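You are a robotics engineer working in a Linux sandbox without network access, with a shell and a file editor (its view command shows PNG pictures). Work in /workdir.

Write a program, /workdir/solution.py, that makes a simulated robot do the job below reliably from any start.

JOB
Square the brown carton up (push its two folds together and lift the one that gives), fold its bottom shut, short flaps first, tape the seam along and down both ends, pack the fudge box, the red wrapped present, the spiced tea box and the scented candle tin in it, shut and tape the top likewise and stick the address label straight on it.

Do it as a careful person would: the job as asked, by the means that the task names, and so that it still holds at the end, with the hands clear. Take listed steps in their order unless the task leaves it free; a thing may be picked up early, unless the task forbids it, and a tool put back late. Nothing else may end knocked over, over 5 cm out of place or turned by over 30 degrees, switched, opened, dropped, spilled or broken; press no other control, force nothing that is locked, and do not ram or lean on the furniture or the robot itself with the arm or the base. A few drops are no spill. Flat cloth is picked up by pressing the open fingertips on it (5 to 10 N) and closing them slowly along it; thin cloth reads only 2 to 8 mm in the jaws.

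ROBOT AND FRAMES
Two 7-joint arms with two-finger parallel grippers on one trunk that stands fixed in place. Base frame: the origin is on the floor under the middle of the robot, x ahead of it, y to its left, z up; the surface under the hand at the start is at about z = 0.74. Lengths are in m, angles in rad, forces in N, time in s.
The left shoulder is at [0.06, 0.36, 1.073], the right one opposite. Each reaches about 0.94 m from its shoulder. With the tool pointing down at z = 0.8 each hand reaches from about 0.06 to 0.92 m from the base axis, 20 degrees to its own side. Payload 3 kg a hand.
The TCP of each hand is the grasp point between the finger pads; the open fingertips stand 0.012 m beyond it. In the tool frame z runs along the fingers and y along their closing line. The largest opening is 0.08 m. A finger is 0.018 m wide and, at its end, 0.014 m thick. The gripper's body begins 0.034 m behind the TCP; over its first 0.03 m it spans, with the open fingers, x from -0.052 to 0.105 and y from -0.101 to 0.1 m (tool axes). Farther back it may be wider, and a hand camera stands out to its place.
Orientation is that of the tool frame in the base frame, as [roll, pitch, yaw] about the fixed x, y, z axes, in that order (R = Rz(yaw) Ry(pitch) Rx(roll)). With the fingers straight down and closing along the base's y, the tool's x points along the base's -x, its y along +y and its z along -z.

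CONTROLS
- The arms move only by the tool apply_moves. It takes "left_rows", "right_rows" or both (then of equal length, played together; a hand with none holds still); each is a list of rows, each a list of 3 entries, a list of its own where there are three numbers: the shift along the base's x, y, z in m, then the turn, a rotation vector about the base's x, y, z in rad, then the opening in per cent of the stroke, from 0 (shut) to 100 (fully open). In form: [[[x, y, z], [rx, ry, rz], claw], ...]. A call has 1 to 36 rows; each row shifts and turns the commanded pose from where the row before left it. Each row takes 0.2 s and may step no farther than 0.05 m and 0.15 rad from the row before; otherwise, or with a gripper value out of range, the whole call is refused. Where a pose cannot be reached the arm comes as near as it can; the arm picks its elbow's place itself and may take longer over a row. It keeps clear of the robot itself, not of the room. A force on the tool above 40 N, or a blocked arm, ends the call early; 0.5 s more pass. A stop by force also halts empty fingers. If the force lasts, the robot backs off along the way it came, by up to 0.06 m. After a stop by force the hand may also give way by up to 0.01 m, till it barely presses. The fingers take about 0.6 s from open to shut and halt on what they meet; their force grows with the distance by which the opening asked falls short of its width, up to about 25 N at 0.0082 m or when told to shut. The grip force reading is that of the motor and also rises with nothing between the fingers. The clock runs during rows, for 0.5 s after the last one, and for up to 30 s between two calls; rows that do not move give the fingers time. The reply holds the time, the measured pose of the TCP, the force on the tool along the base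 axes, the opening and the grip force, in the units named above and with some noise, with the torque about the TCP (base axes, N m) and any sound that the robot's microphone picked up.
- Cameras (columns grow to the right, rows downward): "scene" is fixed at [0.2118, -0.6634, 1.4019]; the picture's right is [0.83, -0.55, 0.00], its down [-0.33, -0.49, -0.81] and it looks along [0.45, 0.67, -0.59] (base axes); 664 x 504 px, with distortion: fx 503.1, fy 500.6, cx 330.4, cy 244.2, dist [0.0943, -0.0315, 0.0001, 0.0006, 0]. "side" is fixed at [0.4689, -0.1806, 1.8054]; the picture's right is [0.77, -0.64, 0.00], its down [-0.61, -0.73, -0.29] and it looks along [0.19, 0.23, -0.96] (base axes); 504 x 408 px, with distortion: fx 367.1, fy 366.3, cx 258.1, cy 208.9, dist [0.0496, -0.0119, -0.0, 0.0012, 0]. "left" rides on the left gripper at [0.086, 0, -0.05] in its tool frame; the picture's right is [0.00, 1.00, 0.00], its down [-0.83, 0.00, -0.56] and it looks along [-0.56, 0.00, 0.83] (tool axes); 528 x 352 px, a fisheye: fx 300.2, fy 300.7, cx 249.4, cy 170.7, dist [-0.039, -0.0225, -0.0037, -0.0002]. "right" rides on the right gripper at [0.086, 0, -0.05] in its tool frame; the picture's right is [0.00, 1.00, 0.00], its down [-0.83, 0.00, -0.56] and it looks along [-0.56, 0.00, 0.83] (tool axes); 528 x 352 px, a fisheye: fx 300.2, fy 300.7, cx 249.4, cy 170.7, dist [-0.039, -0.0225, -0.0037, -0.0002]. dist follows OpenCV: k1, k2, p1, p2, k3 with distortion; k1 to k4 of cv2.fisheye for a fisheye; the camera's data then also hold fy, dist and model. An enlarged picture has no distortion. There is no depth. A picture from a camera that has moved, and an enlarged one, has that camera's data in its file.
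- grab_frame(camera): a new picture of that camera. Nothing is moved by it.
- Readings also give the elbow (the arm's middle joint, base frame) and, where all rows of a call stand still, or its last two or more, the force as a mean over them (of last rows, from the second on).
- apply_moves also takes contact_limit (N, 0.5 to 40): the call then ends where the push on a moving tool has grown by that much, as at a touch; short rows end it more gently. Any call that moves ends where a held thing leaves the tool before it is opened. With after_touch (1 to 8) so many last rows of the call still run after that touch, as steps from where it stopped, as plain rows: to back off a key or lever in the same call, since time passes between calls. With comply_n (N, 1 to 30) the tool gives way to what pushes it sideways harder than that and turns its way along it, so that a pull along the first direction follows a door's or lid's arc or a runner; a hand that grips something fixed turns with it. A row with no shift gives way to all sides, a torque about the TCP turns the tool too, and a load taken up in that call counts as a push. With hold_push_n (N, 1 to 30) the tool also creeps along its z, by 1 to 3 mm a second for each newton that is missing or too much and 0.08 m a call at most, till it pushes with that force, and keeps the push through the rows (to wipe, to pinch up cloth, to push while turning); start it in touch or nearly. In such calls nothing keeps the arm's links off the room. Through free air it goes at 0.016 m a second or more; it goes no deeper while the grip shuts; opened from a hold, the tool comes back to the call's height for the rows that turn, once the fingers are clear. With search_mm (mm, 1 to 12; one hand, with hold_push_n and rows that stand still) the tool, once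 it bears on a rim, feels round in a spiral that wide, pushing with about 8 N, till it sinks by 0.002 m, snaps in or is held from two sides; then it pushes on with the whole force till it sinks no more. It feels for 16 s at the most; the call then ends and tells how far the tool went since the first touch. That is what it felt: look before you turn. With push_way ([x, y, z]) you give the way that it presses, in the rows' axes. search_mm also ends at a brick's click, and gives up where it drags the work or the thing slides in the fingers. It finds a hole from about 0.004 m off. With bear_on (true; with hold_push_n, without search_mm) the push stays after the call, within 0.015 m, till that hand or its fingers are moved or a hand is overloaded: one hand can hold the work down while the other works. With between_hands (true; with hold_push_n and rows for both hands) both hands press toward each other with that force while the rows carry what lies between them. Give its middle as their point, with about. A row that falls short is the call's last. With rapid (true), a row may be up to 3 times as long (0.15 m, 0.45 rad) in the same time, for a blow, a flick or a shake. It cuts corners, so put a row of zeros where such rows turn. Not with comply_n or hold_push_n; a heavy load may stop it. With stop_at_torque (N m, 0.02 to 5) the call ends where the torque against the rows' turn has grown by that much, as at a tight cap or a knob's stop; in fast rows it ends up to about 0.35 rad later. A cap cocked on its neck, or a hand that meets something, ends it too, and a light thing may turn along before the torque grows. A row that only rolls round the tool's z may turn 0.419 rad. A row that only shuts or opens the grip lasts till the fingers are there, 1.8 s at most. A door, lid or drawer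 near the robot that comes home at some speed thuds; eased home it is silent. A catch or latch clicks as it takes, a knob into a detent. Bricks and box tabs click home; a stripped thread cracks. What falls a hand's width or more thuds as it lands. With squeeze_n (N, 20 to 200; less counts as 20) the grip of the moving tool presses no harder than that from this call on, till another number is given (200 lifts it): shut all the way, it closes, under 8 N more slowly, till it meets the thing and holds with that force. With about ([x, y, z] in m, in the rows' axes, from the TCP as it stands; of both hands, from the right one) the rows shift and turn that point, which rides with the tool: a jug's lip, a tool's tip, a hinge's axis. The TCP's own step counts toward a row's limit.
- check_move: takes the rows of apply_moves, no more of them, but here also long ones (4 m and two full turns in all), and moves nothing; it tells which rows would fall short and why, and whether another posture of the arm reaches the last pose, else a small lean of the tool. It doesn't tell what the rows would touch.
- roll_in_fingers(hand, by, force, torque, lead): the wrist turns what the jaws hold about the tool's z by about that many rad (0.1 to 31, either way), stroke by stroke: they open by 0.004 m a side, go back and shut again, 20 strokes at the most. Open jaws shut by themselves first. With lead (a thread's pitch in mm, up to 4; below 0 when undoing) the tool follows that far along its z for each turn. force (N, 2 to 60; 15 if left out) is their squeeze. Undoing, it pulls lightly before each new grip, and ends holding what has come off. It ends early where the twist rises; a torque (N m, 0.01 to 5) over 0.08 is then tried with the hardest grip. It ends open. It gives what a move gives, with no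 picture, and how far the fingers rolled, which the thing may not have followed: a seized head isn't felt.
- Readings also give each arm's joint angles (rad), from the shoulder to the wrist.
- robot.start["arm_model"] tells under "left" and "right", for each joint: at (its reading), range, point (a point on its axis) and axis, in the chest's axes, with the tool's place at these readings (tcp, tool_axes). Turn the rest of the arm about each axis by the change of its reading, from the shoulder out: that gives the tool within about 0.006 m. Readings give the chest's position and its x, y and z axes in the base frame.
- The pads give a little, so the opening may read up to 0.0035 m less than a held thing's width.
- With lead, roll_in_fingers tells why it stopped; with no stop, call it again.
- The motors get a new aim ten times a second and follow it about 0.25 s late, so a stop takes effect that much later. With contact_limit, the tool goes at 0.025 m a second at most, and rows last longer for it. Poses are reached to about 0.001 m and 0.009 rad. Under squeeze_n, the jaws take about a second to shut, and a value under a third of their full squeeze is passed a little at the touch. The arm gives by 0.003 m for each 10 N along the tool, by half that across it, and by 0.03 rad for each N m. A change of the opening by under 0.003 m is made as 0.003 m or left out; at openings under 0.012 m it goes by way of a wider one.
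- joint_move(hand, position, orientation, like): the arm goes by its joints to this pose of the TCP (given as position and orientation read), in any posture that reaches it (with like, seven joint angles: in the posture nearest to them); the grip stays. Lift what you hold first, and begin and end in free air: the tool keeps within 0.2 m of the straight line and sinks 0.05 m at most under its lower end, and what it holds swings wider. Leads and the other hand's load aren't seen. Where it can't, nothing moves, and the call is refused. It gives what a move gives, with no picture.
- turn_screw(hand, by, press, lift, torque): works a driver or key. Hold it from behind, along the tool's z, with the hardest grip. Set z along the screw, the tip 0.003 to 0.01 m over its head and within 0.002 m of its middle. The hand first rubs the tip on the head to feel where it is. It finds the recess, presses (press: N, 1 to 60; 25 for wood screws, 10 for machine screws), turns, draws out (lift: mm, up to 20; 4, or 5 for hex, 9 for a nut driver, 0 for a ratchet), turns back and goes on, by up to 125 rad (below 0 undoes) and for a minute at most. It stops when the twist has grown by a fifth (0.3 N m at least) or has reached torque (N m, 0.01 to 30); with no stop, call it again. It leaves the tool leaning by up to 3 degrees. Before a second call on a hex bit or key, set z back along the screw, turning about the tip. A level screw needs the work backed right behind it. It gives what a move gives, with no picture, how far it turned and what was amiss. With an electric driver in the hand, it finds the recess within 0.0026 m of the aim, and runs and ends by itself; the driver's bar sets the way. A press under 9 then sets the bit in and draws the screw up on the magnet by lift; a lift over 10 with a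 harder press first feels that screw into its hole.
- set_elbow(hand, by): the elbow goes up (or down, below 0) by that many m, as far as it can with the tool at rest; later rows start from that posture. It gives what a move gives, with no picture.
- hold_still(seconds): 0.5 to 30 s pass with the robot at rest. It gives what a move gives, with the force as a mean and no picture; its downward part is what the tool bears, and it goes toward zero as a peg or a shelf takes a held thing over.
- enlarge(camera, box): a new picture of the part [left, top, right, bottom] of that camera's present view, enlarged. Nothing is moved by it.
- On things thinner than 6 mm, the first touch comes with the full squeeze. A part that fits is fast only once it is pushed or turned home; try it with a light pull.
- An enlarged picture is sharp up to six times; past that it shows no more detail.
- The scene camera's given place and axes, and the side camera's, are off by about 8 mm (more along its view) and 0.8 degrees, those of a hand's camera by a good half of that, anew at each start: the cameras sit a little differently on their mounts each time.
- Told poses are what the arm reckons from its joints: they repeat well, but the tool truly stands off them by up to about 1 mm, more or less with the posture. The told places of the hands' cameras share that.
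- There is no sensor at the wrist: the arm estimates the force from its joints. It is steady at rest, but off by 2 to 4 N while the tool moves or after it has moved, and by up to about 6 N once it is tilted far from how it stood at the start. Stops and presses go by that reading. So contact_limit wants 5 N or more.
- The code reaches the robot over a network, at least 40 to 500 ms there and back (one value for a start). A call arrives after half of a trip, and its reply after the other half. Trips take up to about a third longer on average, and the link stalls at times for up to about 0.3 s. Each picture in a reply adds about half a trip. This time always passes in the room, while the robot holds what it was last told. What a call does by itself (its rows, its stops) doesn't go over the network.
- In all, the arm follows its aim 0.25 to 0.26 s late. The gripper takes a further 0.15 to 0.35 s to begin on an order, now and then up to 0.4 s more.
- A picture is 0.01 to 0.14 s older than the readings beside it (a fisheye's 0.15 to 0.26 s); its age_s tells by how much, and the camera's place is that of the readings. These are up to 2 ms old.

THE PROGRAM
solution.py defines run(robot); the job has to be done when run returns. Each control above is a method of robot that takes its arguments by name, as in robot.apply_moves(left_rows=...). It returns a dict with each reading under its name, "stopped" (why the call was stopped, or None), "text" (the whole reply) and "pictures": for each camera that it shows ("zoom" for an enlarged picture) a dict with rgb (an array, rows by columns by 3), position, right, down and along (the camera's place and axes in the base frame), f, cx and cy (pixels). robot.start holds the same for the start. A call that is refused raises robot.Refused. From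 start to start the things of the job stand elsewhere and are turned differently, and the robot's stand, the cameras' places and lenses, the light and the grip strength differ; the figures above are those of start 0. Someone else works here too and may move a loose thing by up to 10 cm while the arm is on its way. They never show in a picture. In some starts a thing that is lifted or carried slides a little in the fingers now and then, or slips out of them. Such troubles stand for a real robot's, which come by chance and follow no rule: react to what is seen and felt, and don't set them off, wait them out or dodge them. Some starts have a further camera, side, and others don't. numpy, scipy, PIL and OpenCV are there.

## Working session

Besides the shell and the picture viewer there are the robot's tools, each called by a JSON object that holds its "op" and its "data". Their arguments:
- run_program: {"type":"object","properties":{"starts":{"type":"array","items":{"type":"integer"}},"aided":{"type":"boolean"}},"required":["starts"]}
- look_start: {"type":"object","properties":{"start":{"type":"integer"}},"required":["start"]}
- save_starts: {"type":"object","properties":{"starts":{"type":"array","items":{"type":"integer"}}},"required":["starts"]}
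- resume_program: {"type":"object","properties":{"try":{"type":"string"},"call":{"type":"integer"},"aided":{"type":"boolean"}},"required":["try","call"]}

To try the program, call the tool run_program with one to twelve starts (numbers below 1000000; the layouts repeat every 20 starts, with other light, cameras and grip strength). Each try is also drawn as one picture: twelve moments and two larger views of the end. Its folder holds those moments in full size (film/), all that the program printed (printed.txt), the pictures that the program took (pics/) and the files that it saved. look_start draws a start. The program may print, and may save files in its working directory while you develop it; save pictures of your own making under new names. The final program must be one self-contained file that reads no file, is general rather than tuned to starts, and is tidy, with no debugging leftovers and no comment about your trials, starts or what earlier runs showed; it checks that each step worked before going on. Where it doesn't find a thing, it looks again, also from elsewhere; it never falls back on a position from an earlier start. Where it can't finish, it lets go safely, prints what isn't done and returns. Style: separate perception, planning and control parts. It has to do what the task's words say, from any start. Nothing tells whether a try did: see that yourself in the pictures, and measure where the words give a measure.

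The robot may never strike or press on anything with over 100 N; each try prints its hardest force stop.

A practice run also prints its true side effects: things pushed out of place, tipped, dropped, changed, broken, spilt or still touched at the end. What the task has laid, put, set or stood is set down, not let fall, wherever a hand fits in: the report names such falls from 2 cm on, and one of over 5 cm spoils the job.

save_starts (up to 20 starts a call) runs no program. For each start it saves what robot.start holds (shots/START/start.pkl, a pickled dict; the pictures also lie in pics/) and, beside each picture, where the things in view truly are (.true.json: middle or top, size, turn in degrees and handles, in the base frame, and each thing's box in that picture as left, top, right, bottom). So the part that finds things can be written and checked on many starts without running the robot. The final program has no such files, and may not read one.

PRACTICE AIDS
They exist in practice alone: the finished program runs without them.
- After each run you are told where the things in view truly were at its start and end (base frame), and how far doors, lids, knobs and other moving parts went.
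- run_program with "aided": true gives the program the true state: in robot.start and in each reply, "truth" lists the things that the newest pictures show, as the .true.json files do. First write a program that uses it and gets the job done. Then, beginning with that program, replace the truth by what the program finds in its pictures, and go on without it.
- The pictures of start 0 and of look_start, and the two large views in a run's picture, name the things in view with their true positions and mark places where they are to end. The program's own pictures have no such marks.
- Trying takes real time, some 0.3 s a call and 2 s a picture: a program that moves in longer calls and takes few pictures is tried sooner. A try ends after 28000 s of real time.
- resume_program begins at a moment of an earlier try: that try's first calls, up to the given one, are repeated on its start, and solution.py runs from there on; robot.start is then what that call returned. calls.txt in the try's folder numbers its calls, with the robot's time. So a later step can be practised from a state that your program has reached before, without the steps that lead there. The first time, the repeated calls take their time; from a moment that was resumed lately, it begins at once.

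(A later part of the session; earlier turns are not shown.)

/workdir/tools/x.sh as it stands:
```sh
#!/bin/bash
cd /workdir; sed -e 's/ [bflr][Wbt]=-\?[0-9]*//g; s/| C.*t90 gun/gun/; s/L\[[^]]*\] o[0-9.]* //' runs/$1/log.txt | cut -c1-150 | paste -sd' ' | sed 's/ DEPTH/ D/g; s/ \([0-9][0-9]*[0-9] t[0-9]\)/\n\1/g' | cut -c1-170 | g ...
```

```bash
cd /workdir && sed -n '/^8[0-9] /,/^125 /p' runs/082_start46/log.txt | sed -e 's/ [bflr][Wbt]=-\?[0-9]*//g; s/| C.*t90 gun/gun/' | cut -c1-190; cat tools/slips.py | head -40; cat tools/res.py
```

```text
80 t196 fold_long_flaps:1365 L[2, 6, 6] o73.0 R[-3, -5, 18] o0.0 q0.43 g34 | C[0.632, -0.007, 0.866] y169.0 t90
81 t197 fold_long_flaps:1366 L[2, 4, 9] o73.0 R[-3, -5, 18] o0.0 q0.42 g34 | C[0.632, -0.007, 0.866] y169.0 t90
82 t198 fold_long_flaps:1367 L[2, 0, 8] o73.0 R[0, 0, -1] o0.0 q0.17 g34 | C[0.632, -0.009, 0.867] y170.0 t90
83 t201 fold_long_flaps:1368 L[1, 1, 15] o73.0 R[0, 1, -2] o0.0 q0.15 g34 | C[0.632, -0.009, 0.866] y170.0 t90
84 t204 look:1183 L[1, 1, 17] o73.0 R[0, -1, -3] o79.8 q0.16 g0 | C[0.632, -0.01, 0.866] y170.0 t90
85 t205 look:1183 L[1, 1, 17] o73.0 R[0, -1, -2] o79.8 q0.06 g0 | C[0.632, -0.01, 0.866] y170.0 t90
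SEE carton 1 ['e0.91 c1.00', 'e0.72 c1.00'] [ 0.6154 -0.0854  0.9165] y-10.5 s-1.9 [90, 90, 90, 89] err [ 0.4 -0.4  0. ] -0.5 0.5
87 t210 look:1183 L[1, 1, 17] o73.0 R[0, -1, -3] o79.8 q0.21 g0 | C[0.632, -0.01, 0.866] y170.0 t90
SEE tape gun  1 ['e0.99 c1.00'] [ 0.6476 -0.4142  0.769 ] 6.4 err [-0.4 -0.2  0. ] -0.6 stale
89 t213 hover_over:1216 L[0, 1, 16] o72.6 R[0, 0, -2] o43.7 q-0.04 g0 gun[0.648, -0.414, 0.769] y7.0 t0
SEE tape gun  1 ['e0.70 c0.83'] [ 0.6485 -0.4139  0.769 ] 6.6 err [0.5 0.1 0. ] -0.4
91 t216 fetch_gun:1431 L[-1, 1, 16] o72.6 R[1, -1, -2] o43.7 q0.06 g0 gun[0.648, -0.414, 0.769] y7.0 t0
92 t217 fetch_gun:1432 L[-1, 2, 16] o72.6 R[0, -1, -2] o22.0 q-0.07 g44 gun[0.648, -0.415, 0.769] y7.0 t0
93 t219 fetch_gun:1436 L[0, 1, 15] o72.6 R[0, 0, -5] o22.0 q0.31 g44 gun[0.648, -0.414, 0.878] y7.0 t0
94 t224 fetch_gun:1437 L[-1, 1, 15] o72.6 R[1, 2, -6] o22.0 q0.37 g44 gun[0.767, -0.377, 0.956] y-10.0 t90
95 t225 fetch_gun:1437 L[0, 1, 15] o72.6 R[2, 0, -6] o22.0 q0.37 g44 gun[0.765, -0.377, 0.956] y-10.0 t90
FARLEG -0.04
96 t228 draw_tape:1449 L[0, 1, 15] o72.6 R[2, 2, -6] o22.0 q0.47 g44 gun[0.81, -0.121, 1.032] y-11.0 t90
97 t229 draw_tape:1450 L[0, 2, 16] o72.6 R[1, 2, -7] o22.0 q0.27 g44 gun[0.793, -0.118, 1.023] y-10.0 t90
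98 t232 draw_tape:1452 L[-4, 3, 16] o72.6 R[9, 0, -6] o23.6 q-1.14 g44 gun[0.777, -0.117, 1.023] y-21.0 t89 heard: rip
99 t237 draw_tape:1456 L[0, 2, 15] o72.6 R[2, 2, 1] o22.0 q-0.24 g44 gun[0.667, -0.094, 1.079] y-12.0 t89 heard: rip, rip, rip
100 t241 hold_top:1441 L[0, 2, 1] o47.5 R[3, 1, 1] o22.0 q-0.15 g44 gun[0.667, -0.094, 1.079] y-12.0 t89
101 t242 hold_top:1442 L[-1, 1, -1] o47.5 R[3, 1, 0] o22.0 q-0.14 g44 gun[0.667, -0.094, 1.079] y-12.0 t89
102 t243 hold_top:1443 L[-1, -1, 6] o47.5 R[2, 1, 2] o22.0 q-0.09 g44 gun[0.667, -0.094, 1.079] y-11.0 t90
103 t246 hold_top:1444 L[-2, 0, 16] o47.5 R[3, 0, 0] o22.0 q-0.16 g44 gun[0.667, -0.094, 1.079] y-12.0 t90
104 t251 draw_tape:1458 L[-2, 0, 16] o47.5 R[3, 1, 4] o22.0 q-0.43 g44 gun[0.5, -0.064, 1.079] y-11.0 t90 heard: rip, rip, rip, rip
105 t253 hold_top:1441 L[0, 0, 0] o47.5 R[4, 1, 4] o22.0 q-0.31 g44 gun[0.5, -0.064, 1.079] y-11.0 t90
106 t255 hold_top:1442 L[1, 0, 0] o47.5 R[4, 1, 3] o22.0 q-0.26 g44 gun[0.5, -0.064, 1.079] y-11.0 t90
107 t256 hold_top:1443 L[-1, 0, 2] o47.5 R[4, 1, 3] o22.0 q-0.30 g44 gun[0.5, -0.064, 1.079] y-11.0 t90
108 t259 hold_top:1444 L[-4, 2, 20] o47.9 R[4, 1, 2] o22.0 q-0.32 g44 gun[0.499, -0.064, 1.079] y-11.0 t90
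109 t265 draw_tape:1461 L[-1, -2, 21] o47.5 R[-4, 2, -6] o22.0 q0.83 g44 gun[0.366, -0.04, 0.988] y-11.0 t90 heard: rip
110 t269 draw_tape:1461 L[0, -2, 21] o47.5 R[-4, 3, -6] o22.0 q0.85 g44 gun[0.367, -0.04, 0.93] y-11.0 t90 heard: rip, rip
111 t272 draw_tape:1461 L[0, -1, 21] o47.5 R[-2, 3, -7] o22.0 q0.52 g44 gun[0.443, -0.054, 0.997] y-12.0 t90
112 t276 draw_tape:1461 L[2, -2, 20] o47.5 R[1, 1, -5] o22.0 q0.31 g44 gun[0.407, -0.047, 1.013] y-14.0 t89 heard: snap
113 t277 set_elbow [0.264, -0.436, 0.337, 2.798, 2.053, 0.895, 0.593] [0.264, -0.436, 0.337, 2.798, 2.053, 0.895, 0.593] right hand out of reach, approached as far as the arm can: row 1
114 t279 draw_tape:1463 L[0, 0, 0] o47.5 R[2, 2, -6] o22.0 q0.53 g44 gun[0.411, -0.19, 0.956] y-14.0 t89
115 t284 lay_gun_down:1401 L[-1, 1, -1] o47.5 R[-2, -1, -6] o22.0 q0.13 g44 gun[0.646, -0.413, 0.793] y6.0 t0
116 t285 lay_gun_down:1401 L[-1, 1, -1] o47.5 R[1, 0, -6] o22.0 q0.44 g44 gun[0.648, -0.415, 0.795] y6.0 t0
117 t287 lay_gun_down:1402 L[-1, 1, -1] o47.5 R[0, 0, -6] o22.0 q0.29 g44 gun[0.648, -0.415, 0.771] y6.0 t0
118 t288 lay_gun_down:1403 L[-2, 2, -1] o47.5 R[0, -1, -2] o47.9 q0.13 g0 gun[0.649, -0.414, 0.769] y7.0 t0
119 t294 look:1183 L[2, 0, -1] o79.4 R[1, 0, 0] o80.2 q0.25 g0 | C[0.632, -0.009, 0.866] y170.0 t90
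120 t295 look:1183 L[-1, 1, -1] o79.4 R[1, 0, -1] o80.2 q0.34 g0 | C[0.632, -0.009, 0.866] y170.0 t90
123 t298 look:1183 L[-1, 0, 0] o79.4 R[0, 0, -1] o80.2 q0.21 g0 | C[0.632, -0.009, 0.866] y170.0 t90
126 t303 joint_move left [-1.426, -0.286, 1.819, 1.564, 0.339, 1.44, -0.754] [0.595, 0.094, -0.023, 1.573, 0.047, 1.398, -0.567]
SEE carton 2 ['e0.72 c0.98', 'e0.96 c0.92'] [ 0.6155 -0.0834  0.9165] y-10.3 s-1.8 [90, 90, 90, 90] err [0.5 0.6 0. ] 0.0 0.7
===== 3 turn the carton over
127 t307 look:1183 L[1, -1, 1] o79.4 R[0, -1, -2] o80.2 q0.07 g0 gun[0.649, -0.414, 0.769] y7.0 t0
SEE tape gun  1 ['e0.99 c1.00'] [ 0.6481 -0.4152  0.769 ] 6.8 err [-0.9 -1.2  0. ] -0.2
129 t313 clamp_carton:1502 L[2, 2, 0] o63.5 R[2, 3, -4] o63.8 q0.26 g0 | C[0.632, -0.009, 0.866] y170.0 t90
130 t314 clamp_carton:1502 L[3, 2, 0] o63.5 R[0, 2, -3] o63.8 q0.35 g0 | C[0.632, -0.009, 0.866] y170.0 t90
131 t315 clamp_carton:1503 L[1, 3, -1] o63.5 R[0, 2, -2] o63.8 q0.26 g0 | C[0.632, -0.009, 0.866] y170.0 t90
132 t317 clamp_carton:1504 L[3, 11, 1] o63.5 R[1, -8, -2] o63.8 q0.15 g0 | C[0.633, -0.008, 0.866] y170.0 t90
133 t319 roll_carton:1527 L[3, 11, -2] o63.5 R[1, -6, -4] o63.8 q0.24 g0 | C[0.634, -0.008, 0.981] y170.0 t90
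134 t325 roll_carton:1529 L[3, 11, -1] o63.5 R[1, -6, -1] o63.8 q0.18 g0 | C[0.597, -0.014, 0.897] y-10.0 t90
135 t327 roll_carton:1530 L[3, 12, -1] o63.5 R[1, -7, -4] o63.8 q0.21 g0 | C[0.597, -0.013, 0.813] y-10.0 t91
136 t329 release_carton:1512 L[3, 13, 0] o63.5 R[-1, -6, 0] o63.8 q0.12 g0 | C[0.597, -0.014, 0.792] y-10.0 t90
137 t330 release_carton:1513 L[3, 3, -1] o63.5 R[3, 2, -2] o63.8 q0.40 g0 | C[0.597, -0.014, 0.792] y-10.0 t90
138 t331 release_carton:1514 L[2, 2, -2] o63.5 R[2, 2, -3] o63.8 q0.10 g0 | C[0.597, -0.014, 0.792] y-10.0 t90
139 t335 look:1183 L[0, -1, 0] o79.4 R[0, -1, -2] o80.2 q-0.05 g0 | C[0.597, -0.014, 0.792] y-10.0 t90
140 t336 look:1183 L[0, -1, 0] o79.4 R[-1, -2, -1] o80.2 q0.00 g0 | C[0.597, -0.014, 0.792] y-10.0 t90
SEE carton 2 ['e0.86 c0.88'] [ 0.5874 -0.0899  0.8425] y-9.8 s2.1 [-1, 0, 1, 0] err [0.9 0.1 0. ] -0.0 -0.4
===== 4 open the top
143 t340 spread_flaps:1318 L[0, 2, 0] o55.5 R[0, 0, -1] o55.9 q0.09 g0 | C[0.597, -0.014, 0.792] y-10.0 t90
144 t345 spread_flaps:1319 L[0, 2, 1] o55.5 R[1, 0, -1] o55.9 q0.20 g0 | C[0.596, -0.013, 0.792] y-9.0 t90
145 t348 look:1183 L[0, 0, -1] o79.4 R[0, 0, -1] o80.2 q0.05 g0 | C[0.596, -0.013, 0.792] y-9.0 t90
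SEE carton 2 ['e0.94 c0.91'] [ 0.5869 -0.0894  0.8425] y-9.5 s2.2 [-1, 0, -63, -64] err [0.4 0.1 0. ] 0.0 -0.3
148 t354 spread_flaps:1318 L[1, -1, 1] o55.9 R[0, -1, -1] o55.9 q0.16 g0 | C[0.596, -0.013, 0.792] y-9.0 t90
149 t355 spread_flaps:1318 L[0, 0, 0] o55.9 R[1, -2, 0] o55.9 q0.24 g0 | C[0.596, -0.013, 0.792] y-9.0 t90
150 t360 spread_flaps:1319 L[0, -1, 0] o55.9 R[1, 0, -3] o55.9 q0.34 g0 | C[0.592, -0.014, 0.792] y-9.0 t90
151 t364 look:1183 L[-1, 0, 0] o79.8 R[0, -1, -1] o80.2 q0.00 g0 | C[0.592, -0.014, 0.792] y-9.0 t90
152 t365 look:1183 L[-1, 0, 0] o79.8 R[1, -1, -1] o80.2 q0.14 g0 | C[0.592, -0.014, 0.792] y-9.0 t90
SEE carton 2 ['e0.95 c1.00'] [ 0.5854 -0.0905  0.8425] y-8.7 s2.8 [-67, -65, -62, -64] err [ 1.4 -0.   0. ] -0.3 0.3
===== 5 pack the fudge box
155 t369 carry_in:1561 L[-1, 1, -2] o79.8 R[0, 0, -3] o80.2 q0.09 g0 | C[0.592, -0.014, 0.792] y-9.0 t90 fudge[0.637, 0.201, 0.761] y-9.0 t0
156 t372 look:1183 L[0, -1, 2] o79.8 R[0, 1, -2] o80.2 q0.13 g0 | C[0.592, -0.014, 0.792] y-9.0 t90 fudge[0.637, 0.201, 0.761] y-9.0 t0
SEE fudge box 0.03 1 ['e0.96 c0.89'] [0.6383 0.2007 0.7747] -8.9 err [ 1.3 -0.3 -1.3] 0.1
158 t375 hover_over:1216 L[-1, -1, 0] o71.8 R[2, -1, -2] o80.2 q0.22 g0 | C[0.592, -0.014, 0.792] y-9.0 t90 fudge[0.637, 0.201, 0.761] y-9.0 t0
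SEE fudge box 0.03 1 ['e0.97 c0.89'] [0.6381 0.2007 0.7743] -8.8 err [ 1.1 -0.3 -1.7] 0.2
160 t377 carry_in:1564 L[0, -1, 1] o71.8 R[1, -1, -2] o80.2 q0.21 g0 | C[0.592, -0.014, 0.792] y-9.0 t90 fudge[0.637, 0.201, 0.761] y-9.0 t0
161 t380 carry_in:1565 L[0, -1, 0] o42.6 R[1, -1, -2] o80.2 q0.21 g0 | C[0.592, -0.014, 0.792] y-9.0 t90 fudge[0.637, 0.201, 0.761] y-9.0 t0
162 t381 carry_in:1570 L[0, 1, 0] o42.6 R[1, -2, -1] o80.2 q0.15 g0 | C[0.592, -0.014, 0.792] y-9.0 t90 fudge[0.637, 0.2, 0.801] y-9.0 t0
163 t385 set_down:1551 L[0, 2, 0] o42.6 R[1, 0, -2] o80.2 q0.08 g0 | C[0.592, -0.014, 0.792] y-9.0 t90 fudge[0.646, -0.103, 0.912] y-99.0 t20
164 t386 set_down:1552 L[-1, 1, 0] o42.6 R[1, 0, -2] o80.2 q0.10 g0 | C[0.592, -0.014, 0.792] y-9.0 t90 fudge[0.646, -0.103, 0.852] y-99.0 t20
165 t390 set_down:1553 L[-1, -1, 1] o42.6 R[0, 0, -2] o80.2 q0.08 g0 | C[0.592, -0.014, 0.792] y-9.0 t90 fudge[0.646, -0.103, 0.781] y-98.0 t20
166 t391 set_down:1556 L[-1, -1, 2] o52.4 R[0, 0, -2] o80.2 q0.09 g0 | C[0.593, -0.014, 0.792] y-9.0 t90 fudge[0.653, -0.104, 0.762] y-98.0 t0
167 t393 set_down:1557 L[0, -2, 0] o52.4 R[0, 1, -2] o80.2 q0.04 g0 | C[0.593, -0.014, 0.792] y-9.0 t90 fudge[0.653, -0.104, 0.762] y-98.0 t0
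168 t397 look:1183 L[0, 0, 2] o80.2 R[0, -1, -1] o80.2 q0.01 g0 | C[0.593, -0.014, 0.792] y-9.0 t90 fudge[0.653, -0.104, 0.762] y-98.0 t0
SEE carton 2 ['e0.94 c1.00'] [ 0.5854 -0.0904  0.8425] y-8.7 s2.6 [-67, -65, -62, -64] err [0.9 0.1 0. ] -0.2 0.1
===== 6 pack the red wrapped present
171 t400 carry_in:1561 L[0, 0, -1] o80.2 R[0, -2, -2] o80.2 q0.32 g0 | C[0.593, -0.014, 0.792] y-9.0 t90 red w[0.55, 0.305, 0.763] y-7.0 t0
172 t403 look:1183 L[0, 0, 0] o80.2 R[0, -1, -2] o80.2 q0.13 g0 | C[0.593, -0.014, 0.792] y-9.0 t90 red w[0.55, 0.305, 0.763] y-7.0 t0
SEE red wrapped present 0.034 1 ['e0.96 c0.84'] [0.5526 0.3053 0.777 ] -7.2 err [ 2.6  0.3 -3. ] -0.2
174 t406 hover_over:1216 L[0, -1, 2] o71.8 R[1, -2, -1] o80.2 q0.34 g0 | C[0.593, -0.014, 0.792] y-9.0 t90 red w[0.55, 0.305, 0.763] y-7.0 t0
SEE red wrapped present 0.034 1 ['e0.97 c0.84'] [0.5523 0.3055 0.7775] -6.8 err [ 2.3  0.5 -2.5] 0.2
176 t408 carry_in:1564 L[-1, -1, 0] o71.8 R[1, -2, -1] o80.2 q0.36 g0 | C[0.593, -0.014, 0.792] y-9.0 t90 red w[0.55, 0.305, 0.763] y-7.0 t0
177 t411 carry_in:1565 L[-1, -1, 1] o46.0 R[1, -2, -1] o80.2 q0.35 g0 | C[0.593, -0.014, 0.792] y-9.0 t90 red w[0.55, 0.305, 0.763] y-7.0 t0
178 t412 carry_in:1570 L[0, -2, -1] o46.0 R[2, -1, -1] o80.2 q0.33 g0 | C[0.593, -0.014, 0.792] y-9.0 t90 red w[0.55, 0.306, 0.803] y-7.0 t0
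179 t416 set_down:1551 L[1, 0, 0] o46.0 R[0, 0, -1] o80.2 q0.26 g0 | C[0.593, -0.014, 0.792] y-9.0 t90 red w[0.525, -0.084, 0.91] y-98.0 t20
180 t417 set_down:1552 L[-1, -2, 0] o46.0 R[-1, 0, -1] o80.2 q0.08 g0 | C[0.593, -0.014, 0.792] y-9.0 t90 red w[0.525, -0.083, 0.851] y-99.0 t20
181 t421 set_down:1553 L[-1, -1, 0] o46.0 R[0, -1, -2] o80.2 q0.07 g0 | C[0.593, -0.014, 0.792] y-9.0 t90 red w[0.525, -0.083, 0.78] y-99.0 t20
182 t422 set_down:1556 L[-1, -1, 1] o54.0 R[0, -1, -2] o80.2 q0.06 g0 | C[0.593, -0.014, 0.792] y-9.0 t90 red w[0.52, -0.083, 0.764] y-100.0 t0
183 t424 set_down:1557 L[-1, -2, -4] o54.0 R[0, 0, -2] o80.2 q0.11 g0 | C[0.593, -0.014, 0.792] y-9.0 t90 red w[0.52, -0.083, 0.764] y-100.0 t0
184 t428 look:1183 L[-1, 0, 0] o79.8 R[1, 0, -1] o80.2 q0.17 g0 | C[0.593, -0.014, 0.792] y-9.0 t90 red w[0.52, -0.083, 0.764] y-100.0 t0
SEE carton 2 ['e0.93 c1.00'] [ 0.5857 -0.0903  0.8425] y-8.7 s2.7 [-68, -66, -62, -64] err [1.2 0.2 0. ] -0.2 0.2
===== 7 pack the spiced tea box
187 t431 carry_in:1561 L[-1, 0, 0] o79.8 R[0, 0, -1] o80.2 q0.25 g0 | C[0.593, -0.014, 0.792] y-9.0 t90 spice[0.65, 0.292, 0.765] y-4.0 t0
188 t434 look:1183 L[-1, 0, 0] o79.8 R[1, 0, -2] o80.2 q0.17 g0 | C[0.593, -0.014, 0.792] y-9.0 t90 spice[0.65, 0.292, 0.765] y-4.0 t0
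SEE spiced tea box 0.038 1 ['e0.98 c0.62'] [0.6521 0.2921 0.7807] -3.7 err [ 2.1  0.1 -3.3] 0.3
190 t437 hover_over:1216 L[-1, 0, -1] o71.8 R[1, -1, -1] o80.2 q0.11 g0 | C[0.593, -0.014, 0.792] y-9.0 t90 spice[0.65, 0.292, 0.765] y-4.0 t0
SEE spiced tea box 0.038 1 ['e0.95 c0.76'] [0.6516 0.292  0.781 ] -3.7 err [ 1.6 -0.  -3. ] 0.3
192 t439 carry_in:1564 L[-1, -1, 0] o71.8 R[0, 0, -1] o80.2 q0.03 g0 | C[0.593, -0.014, 0.792] y-9.0 t90 spice[0.65, 0.292, 0.765] y-4.0 t0
193 t442 carry_in:1565 L[-1, -1, 0] o44.8 R[0, 0, -1] o80.2 q0.02 g0 | C[0.593, -0.014, 0.792] y-9.0 t90 spice[0.65, 0.292, 0.765] y-4.0 t0
194 t443 carry_in:1570 L[0, -1, -1] o44.5 R[0, -1, -1] o80.2 q0.05 g0 | C[0.593, -0.014, 0.792] y-9.0 t90 spice[0.649, 0.292, 0.805] y-4.0 t0
195 t447 set_down:1551 L[0, -1, -1] o44.5 R[1, 0, -1] o80.2 q0.12 g0 | C[0.593, -0.014, 0.792] y-9.0 t90 spice[0.582, -0.111, 0.901] y-99.0 t0
196 t448 set_down:1552 L[0, 0, 0] o44.5 R[0, -1, 0] o80.2 q0.18 g0 | C[0.593, -0.014, 0.792] y-9.0 t90 spice[0.583, -0.111, 0.841] y-99.0 t0
197 t452 set_down:1553 L[1, -3, 1] o44.5 R[1, -1, 0] o80.2 q0.20 g0 | C[0.593, -0.014, 0.792] y-9.0 t90 spice[0.583, -0.111, 0.771] y-99.0 t0
198 t453 set_down:1556 L[1, -2, 1] o54.7 R[1, -1, 0] o80.2 q0.19 g0 | C[0.593, -0.014, 0.792] y-9.0 t90 spice[0.583, -0.111, 0.763] y-99.0 t0
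199 t456 set_down:1557 L[0, -2, 0] o54.7 R[0, -1, -1] o80.2 q0.14 g0 | C[0.593, -0.014, 0.792] y-9.0 t90 spice[0.583, -0.111, 0.763] y-99.0 t0
200 t459 look:1183 L[-1, 1, 0] o79.4 R[2, -1, 0] o80.2 q0.21 g0 | C[0.593, -0.014, 0.792] y-9.0 t90 spice[0.583, -0.111, 0.763] y-99.0 t0
SEE carton 2 ['e0.93 c1.00'] [ 0.5854 -0.0905  0.8425] y-8.7 s2.7 [-67, -66, -62, -64] err [0.9 0.  0. ] -0.2 0.2
===== 8 pack the scented candle tin
203 t462 carry_in:1561 L[-2, 0, 0] o79.4 R[0, -1, -2] o80.2 q0.16 g0 | C[0.593, -0.014, 0.792] y-9.0 t90 scent[0.54, 0.212, 0.764] y-97.0 t0
204 t465 look:1183 L[2, 0, 0] o79.4 R[1, -1, -1] o80.2 q0.23 g0 | C[0.593, -0.014, 0.792] y-9.0 t90 scent[0.54, 0.212, 0.764] y-97.0 t0
SEE scented candle tin 0.037 1 ['e1.00 c1.00'] [0.5431 0.2121 0.7779] 0.0 err [ 3.1  0.1 -4.6] -0.0
206 t468 hover_over:1216 L[0, -1, 1] o79.4 R[1, 0, -2] o80.2 q0.26 g0 | C[0.593, -0.014, 0.792] y-9.0 t90 scent[0.54, 0.212, 0.764] y-97.0 t0
SEE scented candle tin 0.037 1 ['e0.98 c1.00'] [0.5412 0.2122 0.7799] 0.0 err [ 1.2  0.2 -2.6] -0.0
208 t470 carry_in:1564 L[0, -2, 1] o79.4 R[1, -2, -2] o80.2 q0.23 g0 | C[0.593, -0.014, 0.792] y-9.0 t90 scent[0.54, 0.212, 0.764] y-97.0 t0
209 t473 carry_in:1565 L[0, -2, 1] o50.5 R[1, -2, -2] o80.2 q0.22 g0 | C[0.593, -0.014, 0.792] y-9.0 t90 scent[0.54, 0.212, 0.764] y-97.0 t0
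210 t474 carry_in:1570 L[0, -3, -2] o50.5 R[1, -2, -2] o80.2 q0.24 g0 | C[0.593, -0.014, 0.792] y-9.0 t90 scent[0.539, 0.212, 0.805] y-97.0 t0
211 t479 set_down:1551 L[-2, -3, 1] o50.5 R[2, 0, -2] o80.2 q0.26 g0 | C[0.593, -0.014, 0.792] y-9.0 t90 scent[0.593, -0.047, 0.901] y165.0 t0
212 t480 set_down:1552 L[-2, 0, 0] o50.5 R[1, -1, -1] o80.2 q0.07 g0 | C[0.593, -0.014, 0.792] y-9.0 t90 scent[0.593, -0.047, 0.841] y165.0 t0
213 t484 set_down:1553 L[2, 0, 1] o50.5 R[1, 0, -1] o80.2 q0.07 g0 | C[0.593, -0.014, 0.792] y-9.0 t90 scent[0.593, -0.047, 0.771] y165.0 t0
214 t486 set_down:1556 L[2, 0, 2] o60.4 R[1, -1, -2] o80.2 q0.09 g0 | C[0.593, -0.014, 0.792] y-9.0 t90 scent[0.593, -0.047, 0.762] y165.0 t0
215 t488 set_down:1557 L[0, -2, 0] o60.4 R[1, 0, -3] o80.2 q0.22 g0 | C[0.593, -0.014, 0.792] y-9.0 t90 scent[0.593, -0.047, 0.762] y165.0 t0
216 t491 look:1183 L[-1, 0, 1] o79.4 R[1, 0, -2] o80.2 q0.15 g0 | C[0.593, -0.014, 0.792] y-9.0 t90 scent[0.593, -0.047, 0.762] y165.0 t0
SEE carton 2 ['e0.92 c0.99'] [ 0.5857 -0.0905  0.8425] y-8.8 s2.8 [-68, -66, -62, -63] err [ 1.2 -0.   0. ] -0.3 0.3
===== 9 shut and tape the top
219 t497 fold_short_flaps:1338 L[0, 0, 0] o55.9 R[0, -1, -3] o55.9 q0.18 g0 | C[0.593, -0.014, 0.792] y-9.0 t90
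220 t503 fold_short_flaps:1339 L[2, -1, 4] o55.9 R[-2, -1, 0] o55.9 q0.20 g0 | C[0.598, -0.016, 0.792] y-10.0 t90
221 t505 fold_short_flaps:1341 L[0, -1, -1] o55.9 R[1, -1, -2] o55.9 q0.20 g0 | C[0.598, -0.016, 0.792] y-10.0 t90
222 t510 look:1183 L[0, -2, -1] o79.8 R[0, 1, -2] o80.2 q0.15 g0 | C[0.598, -0.016, 0.792] y-10.0 t90
223 t510 look:1183 L[1, 0, 1] o79.8 R[0, 1, -2] o80.2 q0.24 g0 | C[0.598, -0.016, 0.792] y-10.0 t90
SEE carton 2 ['e0.91 c0.92'] [ 0.5883 -0.092   0.8425] y-10.1 s2.3 [60, 58, -63, -64] err [ 0.8 -0.   0. ] -0.3 -0.2
226 t514 look:1183 L[-1, -1, 1] o79.8 R[0, 0, -3] o80.2 q0.15 g0 gun[0.649, -0.414, 0.769] y7.0 t0
SEE tape gun  1 ['e0.99 c1.00'] [ 0.6484 -0.4151  0.769 ] 6.7 err [-0.6 -1.1  0. ] -0.3
228 t519 fold_long_flaps:1352 L[-1, -1, 0] o7.6 R[2, 0, -2] o0.0 q0.45 g34 | C[0.598, -0.016, 0.792] y-10.0 t90
229 t522 fold_long_flaps:1353 L[0, 0, 10] o0.0 R[0, 0, -2] o0.0 q0.03 g33 | C[0.598, -0.016, 0.792] y-10.0 t90
230 t525 fold_long_flaps:1354 L[0, 0, 11] o0.0 R[-1, -2, -1] o0.0 q0.12 g33 | C[0.598, -0.016, 0.792] y-10.0 t90
231 t527 fold_long_flaps:1355 L[0, -1, 2] o0.0 R[1, 1, 2] o0.0 q0.13 g33 | C[0.598, -0.016, 0.792] y-10.0 t90
232 t530 fold_long_flaps:1359 L[1, 0, 1] o0.0 R[1, 0, 1] o0.0 q0.25 g33 | C[0.598, -0.016, 0.792] y-10.0 t90
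233 t532 fold_long_flaps:1360 L[2, 1, 2] o0.0 R[3, -4, 3] o0.0 q0.20 g33 | C[0.598, -0.014, 0.792] y-9.0 t90
234 t533 fold_long_flaps:1361 L[2, 1, 2] o0.0 R[1, -4, 5] o0.0 q0.11 g34 | C[0.598, -0.014, 0.792] y-9.0 t90
235 t536 fold_long_flaps:1362 L[2, 1, 2] o0.0 R[-3, -4, 20] o0.0 q0.14 g34 | C[0.598, -0.014, 0.792] y-9.0 t90
236 t540 fold_long_flaps:1363 L[2, 3, 3] o0.0 R[-2, -3, 17] o0.0 q0.12 g33 | C[0.598, -0.014, 0.792] y-9.0 t90
237 t542 fold_long_flaps:1364 L[0, 2, 2] o31.9 R[-2, -3, 17] o0.0 q0.13 g34 | C[0.598, -0.014, 0.792] y-9.0 t90
238 t544 fold_long_flaps:1365 L[1, 5, 4] o73.0 R[-2, -3, 17] o0.0 q0.12 g33 | C[0.598, -0.014, 0.792] y-9.0 t90
239 t545 fold_long_flaps:1366 L[-1, 4, 6] o73.0 R[-2, -3, 17] o0.0 q0.12 g32 | C[0.598, -0.013, 0.792] y-9.0 t90
240 t546 fold_long_flaps:1367 L[0, 5, 8] o73.0 R[1, 1, -3] o0.0 q0.25 g33 | C[0.598, -0.014, 0.792] y-9.0 t90
241 t548 fold_long_flaps:1368 L[-1, 6, 15] o72.6 R[2, 0, -2] o0.0 q0.32 g33 | C[0.598, -0.014, 0.792] y-9.0 t90
242 t552 look:1183 L[-1, 6, 15] o72.6 R[0, 0, -2] o80.2 q0.06 g0 | C[0.598, -0.014, 0.792] y-9.0 t90
243 t553 look:1183 L[-2, 6, 17] o72.6 R[0, 0, -2] o80.2 q0.17 g0 | C[0.598, -0.014, 0.792] y-9.0 t90
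SEE carton 1 ['e0.92 c1.00', 'e0.71 c1.00'] [ 0.5893 -0.0915  0.8425] y-9.0 s2.1 [90, 90, 90, 89] err [ 0.3 -1.5  0. ] 0.0 -0.4
245 t558 look:1183 L[-2, 6, 17] o72.6 R[0, 0, -2] o80.2 q0.12 g0 | C[0.598, -0.014, 0.792] y-9.0 t90
SEE tape gun  1 ['e1.00 c1.00'] [ 0.6483 -0.4153  0.769 ] 6.7 err [-0.7 -1.3  0. ] -0.3 stale
247 t561 hover_over:1216 L[-1, 6, 15] o72.6 R[1, 0, -2] o44.1 q0.25 g0 gun[0.649, -0.414, 0.769] y7.0 t0
SEE tape gun  1 ['e0.70 c0.83'] [ 0.6495 -0.4147  0.769 ] 6.9 err [ 0.5 -0.7  0. ] -0.1
249 t564 fetch_gun:1431 L[-1, 6, 15] o72.6 R[2, -1, -1] o44.1 q0.28 g0 gun[0.649, -0.414, 0.769] y7.0 t0
250 t566 fetch_gun:1432 L[0, 5, 14] o72.6 R[0, -1, 0] o22.0 q0.48 g44 gun[0.648, -0.414, 0.769] y7.0 t0
251 t568 fetch_gun:1436 L[-1, 6, 16] o72.6 R[2, 0, -6] o22.0 q0.31 g44 gun[0.648, -0.414, 0.878] y7.0 t0
252 t572 fetch_gun:1437 L[-1, 5, 15] o72.6 R[3, 2, -6] o22.0 q0.41 g44 gun[0.746, -0.377, 0.956] y-4.0 t90
FARLEG -0.04
253 t575 draw_tape:1449 L[-2, 5, 16] o72.6 R[2, 2, -7] o22.0 q0.29 g44 gun[0.785, -0.12, 0.958] y-6.0 t90
254 t576 draw_tape:1450 L[-1, 6, 15] o72.6 R[2, 1, -7] o22.0 q0.35 g44 gun[0.768, -0.118, 0.948] y-6.0 t90
255 t579 draw_tape:1452 L[-3, 6, 16] o72.6 R[11, 1, -6] o23.6 q-1.16 g44 gun[0.753, -0.116, 0.948] y-8.0 t90 heard: rip
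256 t585 draw_tape:1456 L[-2, 6, 15] o72.6 R[3, 1, 2] o22.0 q-0.17 g44 gun[0.643, -0.098, 1.004] y-8.0 t90 heard: rip, rip, rip
257 t588 hold_top:1441 L[2, 2, 1] o48.6 R[3, 1, 4] o22.0 q-0.20 g44 gun[0.642, -0.099, 1.005] y-9.0 t90
258 t589 hold_top:1442 L[2, 1, 0] o48.6 R[3, 1, 4] o22.0 q-0.22 g44 gun[0.642, -0.099, 1.005] y-8.0 t90
259 t590 hold_top:1443 L[-1, 3, 7] o48.6 R[3, 1, 4] o22.0 q-0.19 g44 gun[0.642, -0.099, 1.005] y-8.0 t90
260 t593 hold_top:1444 L[-4, 5, 17] o48.6 R[3, 1, 3] o22.0 q-0.26 g44 gun[0.642, -0.099, 1.004] y-8.0 t90
261 t598 draw_tape:1458 L[-4, 5, 16] o48.6 R[5, 1, 4] o22.0 q-0.54 g44 gun[0.475, -0.073, 1.004] y-9.0 t90 heard: rip, rip, rip
262 t600 hold_top:1441 L[1, 2, -1] o48.6 R[2, 0, 5] o22.0 q-0.36 g44 gun[0.476, -0.073, 1.004] y-9.0 t90
263 t601 hold_top:1442 L[1, 1, -1] o48.6 R[3, 0, 5] o22.0 q-0.39 g44 gun[0.476, -0.073, 1.004] y-9.0 t90
264 t602 hold_top:1443 L[0, 1, 2] o48.6 R[2, 0, 6] o22.0 q-0.36 g44 gun[0.476, -0.073, 1.004] y-9.0 t90
265 t605 hold_top:1444 L[-4, 4, 19] o48.6 R[3, 0, 4] o22.0 q-0.42 g44 gun[0.475, -0.073, 1.004] y-9.0 t90
266 t613 draw_tape:1461 L[0, 3, 20] o48.6 R[-4, 2, -6] o22.0 q0.80 g44 gun[0.34, -0.051, 0.914] y-8.0 t90 heard: rip, rip
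267 t617 draw_tape:1461 L[1, 3, 20] o48.6 R[-6, 2, -5] o22.0 q0.87 g44 gun[0.34, -0.052, 0.855] y-8.0 t90 heard: rip, snap, rip
268 t620 draw_tape:1461 L[1, 3, 20] o48.6 R[-2, 2, -5] o22.0 q0.79 g44 gun[0.417, -0.063, 0.923] y-9.0 t90 heard: snap
269 t624 draw_tape:1461 L[1, 3, 20] o48.6 R[3, 0, -6] o22.0 q0.41 g44 gun[0.381, -0.058, 0.939] y-8.0 t90
270 t626 set_elbow [1.943, -1.094, -1.478, 2.656, 2.505, 0.096, -0.784] [1.578, -0.473, -1.031, 2.82, 2.101, 0.611, 0.068]
271 t628 draw_tape:1463 L[1, 1, 0] o48.6 R[2, 1, -6] o22.0 q0.46 g44 gun[0.389, -0.201, 0.956] y-7.0 t90
272 t633 lay_gun_down:1401 L[2, 0, 1] o48.6 R[0, -1, -6] o22.0 q0.38 g44 gun[0.649, -0.413, 0.792] y7.0 t1
273 t634 lay_gun_down:1402 L[1, 0, 0] o48.6 R[0, 0, -5] o22.0 q0.03 g44 gun[0.649, -0.414, 0.769] y7.0 t0
274 t636 lay_gun_down:1403 L[1, 0, 0] o48.6 R[1, -1, -1] o47.9 q0.16 g0 gun[0.649, -0.414, 0.769] y7.0 t0
275 t642 look:1183 L[0, 0, 0] o80.2 R[0, 0, -3] o80.2 q0.21 g0 | C[0.6, -0.014, 0.792] y-9.0 t90
276 t643 look:1183 L[0, 2, 0] o80.2 R[1, 0, -2] o80.2 q0.29 g0 | C[0.6, -0.014, 0.792] y-9.0 t90
279 t647 look:1183 L[0, 1, 1] o80.2 R[0, -1, -2] o80.2 q0.20 g0 | C[0.6, -0.014, 0.792] y-9.0 t90
282 t650 joint_move left [-0.775, 0.361, 1.555, 1.824, -0.353, 1.248, -0.269] [0.326, 0.038, 0.288, 1.834, 0.031, 1.199, -0.532]
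283 t652 joint_move right [1.576, -0.541, -1.075, 2.1, -0.452, 1.267, -0.464] [0.716, -0.234, -0.382, 2.121, -0.031, 1.175, -0.785]
SEE carton 2 ['e0.70 c0.97', 'e0.97 c0.92'] [ 0.5911 -0.0909  0.8425] y-9.2 s2.4 [90, 90, 90, 90] err [ 0.6 -0.4  0. ] 0.0 -0.1
===== 10 stick the label on
284 t656 lay_label:1597 L[1, -1, 2] o80.2 R[1, 0, -1] o80.2 q0.25 g0 | C[0.6, -0.014, 0.792] y-9.0 t90 lab[0.765, 0.223, 0.815] y-107.0 t0
285 t657 lay_label:1597 L[2, -1, 2] o80.2 R[0, -1, -2] o80.2 q0.16 g0 | C[0.6, -0.014, 0.792] y-9.0 t90 lab[0.765, 0.223, 0.815] y-107.0 t0
286 t660 look:1183 L[0, -2, 2] o80.2 R[1, 0, -1] o80.2 q0.17 g0 | C[0.6, -0.014, 0.792] y-9.0 t90 lab[0.765, 0.223, 0.815] y-107.0 t0
SEE address label  1 ['e0.96 c1.00'] [0.7665 0.2234 0.815 ] -17.1 err [1.5 0.4 0. ] -0.1
288 t667 hover_over:1216 L[3, 1, 0] o31.9 R[0, 0, -1] o80.2 q0.11 g0 | C[0.6, -0.014, 0.792] y-9.0 t90 lab[0.765, 0.223, 0.815] y-107.0 t0
SEE address label  1 ['e0.99 c1.00'] [0.765  0.2227 0.815 ] -17.4 err [ 0.  -0.3  0. ] -0.4
290 t669 peel_label:1590 L[-1, 3, -1] o31.9 R[0, -1, -2] o80.2 q0.14 g0 | C[0.6, -0.014, 0.792] y-9.0 t90 lab[0.765, 0.223, 0.815] y-107.0 t0
291 t671 peel_label:1591 L[1, 3, 12] o3.0 R[0, -2, -2] o80.2 q0.13 g0 | C[0.6, -0.014, 0.792] y-9.0 t90 lab[0.765, 0.223, 0.82] y-107.0 t0
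292 t674 peel_label:1592 L[3, 2, -1] o0.4 R[1, -1, -2] o80.2 q0.14 g0 | C[0.6, -0.014, 0.792] y-9.0 t90 lab[0.732, 0.233, 0.842] y-107.0 t29
293 t677 lay_label:1599 L[3, 3, 1] o0.4 R[-1, -1, -3] o80.2 q-0.07 g0 | C[0.6, -0.014, 0.792] y-9.0 t90 lab[0.604, -0.058, 0.919] y-99.0 t47
294 t678 lay_label:1599 L[0, 2, 1] o0.4 R[0, -1, -3] o80.2 q-0.04 g0 | C[0.6, -0.014, 0.792] y-9.0 t90 lab[0.608, -0.056, 0.918] y-99.0 t47
295 t682 lay_label:1600 L[2, -1, 0] o0.4 R[0, -1, -4] o80.2 q0.13 g0 | C[0.6, -0.015, 0.792] y-9.0 t90 lab[0.6, -0.055, 0.858] y-99.0 t1
296 t687 lay_label:1602 L[2, 1, 2] o0.4 R[1, -1, 0] o0.0 q0.26 g31 | C[0.6, -0.015, 0.792] y-9.0 t90 lab[0.6, -0.055, 0.858] y-99.0 t1
297 t690 lay_label:1603 L[2, 1, 0] o0.4 R[0, -1, 4] o0.0 q0.28 g31 | C[0.6, -0.014, 0.792] y-9.0 t90 lab[0.6, -0.054, 0.858] y-99.0 t0
298 t691 lay_label:1604 L[2, 2, 1] o10.3 R[-1, -1, 5] o0.0 q0.25 g30 | C[0.6, -0.014, 0.792] y-9.0 t90 lab[0.599, -0.054, 0.856] y-99.0 t0
299 t694 lay_label:1605 L[1, 3, -1] o10.3 R[-1, -1, 5] o0.0 q0.23 g30 | C[0.6, -0.014, 0.792] y-9.0 t90 lab[0.596, -0.053, 0.845] y-99.0 t0
300 t696 lay_label:1606 L[2, 1, -1] o10.3 R[0, 0, 5] o0.0 q0.25 g30 | C[0.6, -0.014, 0.792] y-9.0 t90 lab[0.596, -0.053, 0.845] y-99.0 t0
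301 t697 lay_label:1607 L[1, 1, -1] o10.3 R[1, -3, -3] o0.0 q0.19 g31 | C[0.6, -0.014, 0.792] y-9.0 t90 lab[0.596, -0.054, 0.845] y-99.0 t0
302 t701 lay_label:1608 L[1, -1, 0] o10.3 R[0, 0, -2] o0.0 q0.25 g30 | C[0.6, -0.014, 0.792] y-9.0 t90 lab[0.596, -0.054, 0.845] y-99.0 t0
303 t705 lay_label:1612 L[0, -1, 0] o36.1 R[1, 0, -2] o0.0 q0.18 g30 | C[0.6, -0.014, 0.792] y-9.0 t90 lab[0.596, -0.054, 0.845] y-99.0 t0
304 t713 lay_label:1613 L[-2, 3, 11] o36.5 R[1, -1, -2] o0.0 q0.28 g30 | C[0.6, -0.014, 0.792] y-9.0 t90 lab[0.596, -0.054, 0.845] y-99.0 t0
305 t714 lay_label:1613 L[1, 0, 0] o36.1 R[1, -1, -2] o0.0 q0.27 g30 | C[0.6, -0.014, 0.792] y-9.0 t90 lab[0.596, -0.054, 0.845] y-99.0 t0
306 t718 look:1183 L[-1, 1, 1] o80.2 R[0, 0, -2] o79.4 q0.03 g0 | C[0.6, -0.014, 0.792] y-9.0 t90 lab[0.596, -0.054, 0.845] y-99.0 t0
309 t721 joint_move left [-0.649, 0.977, 1.817, 1.758, -0.948, 1.58, 0.077] [0.152, 0.044, 0.461, 1.829, 0.023, 1.203, -0.538]
SEE carton 2 ['e0.78 c0.87', 'e0.90 c0.81'] [ 0.591  -0.0906  0.8425] y-9.3 s2.4 [90, 90, 90, 90] err [ 0.5 -0.1  0. ] -0.3 -0.0
SEE address label  2 ['e0.99 c1.00'] [ 0.5971 -0.0536  0.8442] -9.2 err [ 1.1  0.4 -0.8] -0.2
===== 11 put the tape gun back
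310 t725 look:1183 L[-1, 0, 0] o80.2 R[1, -1, -1] o79.4 q0.17 g0 gun[0.649, -0.414, 0.769] y7.0 t0
SEE tape gun  1 ['e0.99 c1.00'] [ 0.6487 -0.414   0.769 ] 6.2 err [-0.3  0.   0. ] -0.8
import sys; sys.path.insert(0,'/workdir/tools'); from P import *
from scipy.spatial.transform import Rotation as Ro
tot=0
for d in sum([runs(p) for p in sys.argv[1:]],[]):
    if not os.path.exists('/workdir/runs/%s/data.pkl'%d): continue
    try: D=load(d)
    except Exception as e: continue
    last={}; out=[]; n=0
    for r in D:
        if r['call']!='apply_moves': continue
        w=(r['who'][0] if r['who'] else '').split(':')[0]
        for name,h,wd in [('red tape gun','right',0.022)]+[(i.name,'left',i.width) for i in ITEMS]:
            t=r['fresh'].get(name)
            if not t: continue
            R=Ro.from_euler('xyz',r[h+'_orientation']).as_matrix(); rel=(np.array(t['centre'])-r[h+'_position'])@R
            if h=='right': rel=rel@(rot(Y,-17.5)@DOWN).T
            held=r[h+'_grip_force']>10 and np.linalg.norm(rel)<(0.13 if h=='right' else 0.05) and r[h+'_opening']>0.015
            if name in last and r[h+'_grip_force']>10:
                m=np.linalg.norm(rel-last[name][0])
                if m>(0.0045 if h=='left' else 0.008) : out.append('%s@%d %s %s->%s o%.0f dt%.0f'%(name[:8],r['n'],w,np.round(last[name][0]*1000).astype(int),np.round(rel*1000).astype(int),r[h+'_opening']*1000,r['time']-last[name][1]))
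            if held: n+=name not in last; last[name]=(rel,last.get(name,(0,r['time']))[1])
            else: last.pop(name,None)
    tot+=n
    if out: print(d,n,out[:3])
print(tot)
# res.py run call : prints dev code that restores the Job's state of that run at that call
import sys,re; sys.path.insert(0,'/workdir/tools'); from D import *
d,n=sys.argv[1],int(sys.argv[2]); D=load(d); r=[x for x in D if x['n']==n][0]
print('CALL0=%d'%n); print('def restore(job):')
for k in('mounts','whites'): print('    job.eyes.%s={h:np.array(v) for h,v in %r.items()}'%(k,{h:v.tolist() for h,v in r[k].items()}))
num=r'(-?[0-9.]+)'; seen={}; first={}
for l in open('/workdir/runs/%s/log.txt'%d):
    if l[0].isdigit() and int(l.split()[0])>n: break
    m=re.match(r'SEE carton .*\] \[ *%s +%s +%s *\] y%s s%s (\[.*?\])'%((num,)*5),l)
    if m: seen['c']=m.groups()
    m=re.match(r'SEE ([a-z ]+?) [0-9. ]+\[.*\] \[ *%s +%s +%s *\] %s'%((num,)*4),l)
    if m and m.group(1)!='carton': seen[m.group(1)]=m.groups()[1:]; first.setdefault(m.group(1),m.groups()[1:])
if 'c' in seen: print('    job.carton=Carton((%s,%s,%s),%s,%s,zip(FLAPS,%s))'%seen.pop('c'))
print('    T={getattr(t,"name",t):t for t in (FLAT,GUN,LABEL,*ITEMS)}')
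for k,v in seen.items():
    if k!='upturned tape gun': print('    job.places[T[%r]]=Place((%s,%s,%s),%s,T[%r])'%(k,*v,k))
print('    job.gun_home=Place((%s,%s,%s),%s,GUN)'%first['tape gun'])
```

```bash
cd /workdir && sed -n 140,253p src/21_fit.py; cat runs/083_start73/printed.txt | head -30; sed -n 243,275p runs/083_start73/calls.txt | cut -c1-140
```

```text
    return max(sightings, key=merit)


def rescan(views, model, sighting, spread, joints, values):
    """Tries each of these joints at all values, in case it is not where it was expected."""
    for k in joints:
        tries = [np.where(np.arange(len(spread)) == k, value, sighting.pose) for value in values]
        best = max(tries, key=lambda pose: rough_scores(views, model, pose)[0])
        if abs(best[k] - sighting.pose[k]) > 6:
            sighting = max(sighting, refine(views, model, best, np.array(spread)), key=merit)
    return sighting


# -------------------------------------------------------------- shapes and colours

def outline(corner, a, b):
    ring = [corner, corner + a, corner + a + b, corner + b]
    return list(zip(ring, ring[1:] + ring[:1]))


def level_face(middle, length, width):
    return np.array(middle) - length / 2 * X - width / 2 * Y, length * X, width * Y


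def circle(middle, radius):
    ring = [np.array(middle) + 1.011 * radius * heading(a) for a in range(0, 360, 20)]
    return list(zip(ring, ring[1:] + ring[:1]))


def sheet_shape(length, width):
    face = level_face((0, 0, 0), length, width)
    return Shape(outline(*face), [face])


def box_shape(length, width, height, shear=0):
    """A box that hangs from the middle of its top."""
    a, b = length * X, width * heading(90 + shear)
    top = (-(a + b) / 2, a, b)
    sides = [(start, end - start, -height * Z) for start, end in outline(*top)]
    return Shape([edge for side in sides for edge in outline(*side)[:3]], [top] + sides)


def tin_shape(width):
    return Shape(circle((0, 0, 0), width / 2) + circle((0, 0, -0.001), width / 2 - 0.004),
                 [level_face((0, 0, 0), 0.9 * width, 0.9 * width)])


def label_shape():
    """The label's outline, its blue bar and the paper between bar and barcode."""
    paper, bar = level_face((0, 0, 0), *np.add(LABEL_SIZE, 0.002)), level_face((0.0465, 0, 0), 0.014, 0.07)
    return Shape(outline(*paper) + outline(*bar)[1::2], [level_face((0.005, 0, 0), 0.08, 0.08)])


def gun_shape():
    """The upper face of the handle, and the rims of the roll and of its hub."""
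    handle = level_face((-0.0865, -0.0175, 0.0105), 0.131, HANDLE_WIDTH)
    return Shape(outline(*handle) + circle(GUN_HUB, 0.0539) + circle(GUN_HUB, 0.0373),
                 [level_face(GUN_HUB, 0.06, 0.06), handle])


def upturned_gun_shape():
    """The handle, the steel plate and what shows of the roll beside it; the handle's end rests on the table."""
    handle, hub = level_face((-0.096, 0.0175, 0.0105), 0.112, HANDLE_WIDTH), GUN_HUB * [1, -1, 1]
    plate = np.array([(0.020, 0.034, 0.028), (-0.038, 0.028, 0.028), (-0.038, -0.027, 0.028), (0.073, -0.027, 0.028),
                      (0.087, -0.014, 0.028)])
    rims = [edge for radius in (0.0539, 0.0373) for edge in circle(hub, radius) if max(edge[0][1], edge[1][1]) < -0.026]
    R = rot(Y, -4)
    return Shape(np.array(outline(*handle) + list(zip(plate, plate[1:])) + rims) @ R.T,
                 np.array([handle, level_face(hub - 0.026 * Y, 0.05, 0.016)]) @ R.T)


def carton_shape(height, shear, *angles):
    """The walls, which reach `height` below the rim, and the upper flaps."""
    carton, across = Carton((0, 0, 0), 0, shear), HALF_SHORT * heading(90 + shear)
    edges, faces = [], []
    for name, span, angle in zip(FLAPS, (-across, across, -HALF_LONG * X, HALF_LONG * X), angles):
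        hinge, inward = carton.hinge(name)
        wall = (hinge * [1, 1, 0] - span, 2 * span, -height * Z)
        span = span - 0.004 * unit(span)
        flap = (hinge - span, 2 * span, FLAP * (sin(angle) * inward + cos(angle) * Z))
        edges += outline(*wall)[1:3] + outline(*flap)
        faces += [flap, wall]
    return Shape(edges, faces)


def taped_shape(height, shear, tape_offset):
    box = box_shape(2 * HALF_LONG + 0.002, 2 * HALF_SHORT + 0.002, height, shear)
    tape = level_face((0, tape_offset, 0.001), 2 * HALF_LONG, TAPE_WIDTH)
    return box._replace(edges=box.edges + outline(*tape)[::2])


def is_card(red, yellow, light):
    return (red > 0.12) & (red < 0.48) & (yellow > 0.17) & (yellow < 0.9)


def is_red(red, yellow, light):
    return (red > 0.2) & (red > 2 * yellow)


def is_green(red, yellow, light):
    return (red < -0.08) & (yellow > 0.04)


def is_blue(red, yellow, light):
    return (red < 0.02) & (yellow < -0.1)


def is_cream(red, yellow, light):
    """In bright light the red channel clips, which shifts the tint."""
    return (red > np.where(light > 0.05, -0.25, -0.04)) & (red < 0.17) & (yellow > 0.045 + 0.4 * red) & (yellow < 0.24) & (light > -0.7)


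def is_white(red, yellow, light):
    return (abs(red + 0.12) < 0.2) & (abs(yellow + 0.08) < 0.16) & (light > 0.1)
Fault: the flaps did not stay shut
Trouble: the tape gun was not found
Fault: the flaps did not stay shut
Trouble: the tape gun was not found
Fault: the flaps did not stay shut
Trouble: the tape gun was not found
Fault: the flaps did not stay shut
Trouble: the tape gun was not found
Fault: the flaps did not stay shut
Stopped: the flaps did not stay shut.
Not done: shut and tape the top, stick the label on, put the tape gun back.
243 629.2 s apply_moves
244 630.3 s apply_moves
245 630.7 s grab_frame
246 636.3 s apply_moves
247 636.8 s grab_frame
248 640.1 s apply_moves
249 640.5 s grab_frame
250 643.5 s apply_moves
251 645.5 s apply_moves
252 647.8 s apply_moves
253 652.9 s apply_moves
254 656.1 s apply_moves
255 657.4 s apply_moves
256 658.5 s apply_moves
257 662.5 s apply_moves
258 664.4 s apply_moves
259 666.3 s apply_moves
260 668.3 s apply_moves
261 674.0 s apply_moves
262 677.7 s apply_moves
263 678.9 s apply_moves
264 680.4 s apply_moves
265 683.6 s apply_moves
266 689.3 s apply_moves
267 691.1 s apply_moves
268 692.2 s apply_moves
269 693.7 s apply_moves
270 696.8 s apply_moves
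271 704.7 s apply_moves
272 708.8 s apply_moves
273 712.1 s apply_moves
274 716.6 s apply_moves
275 718.0 s set_elbow
```

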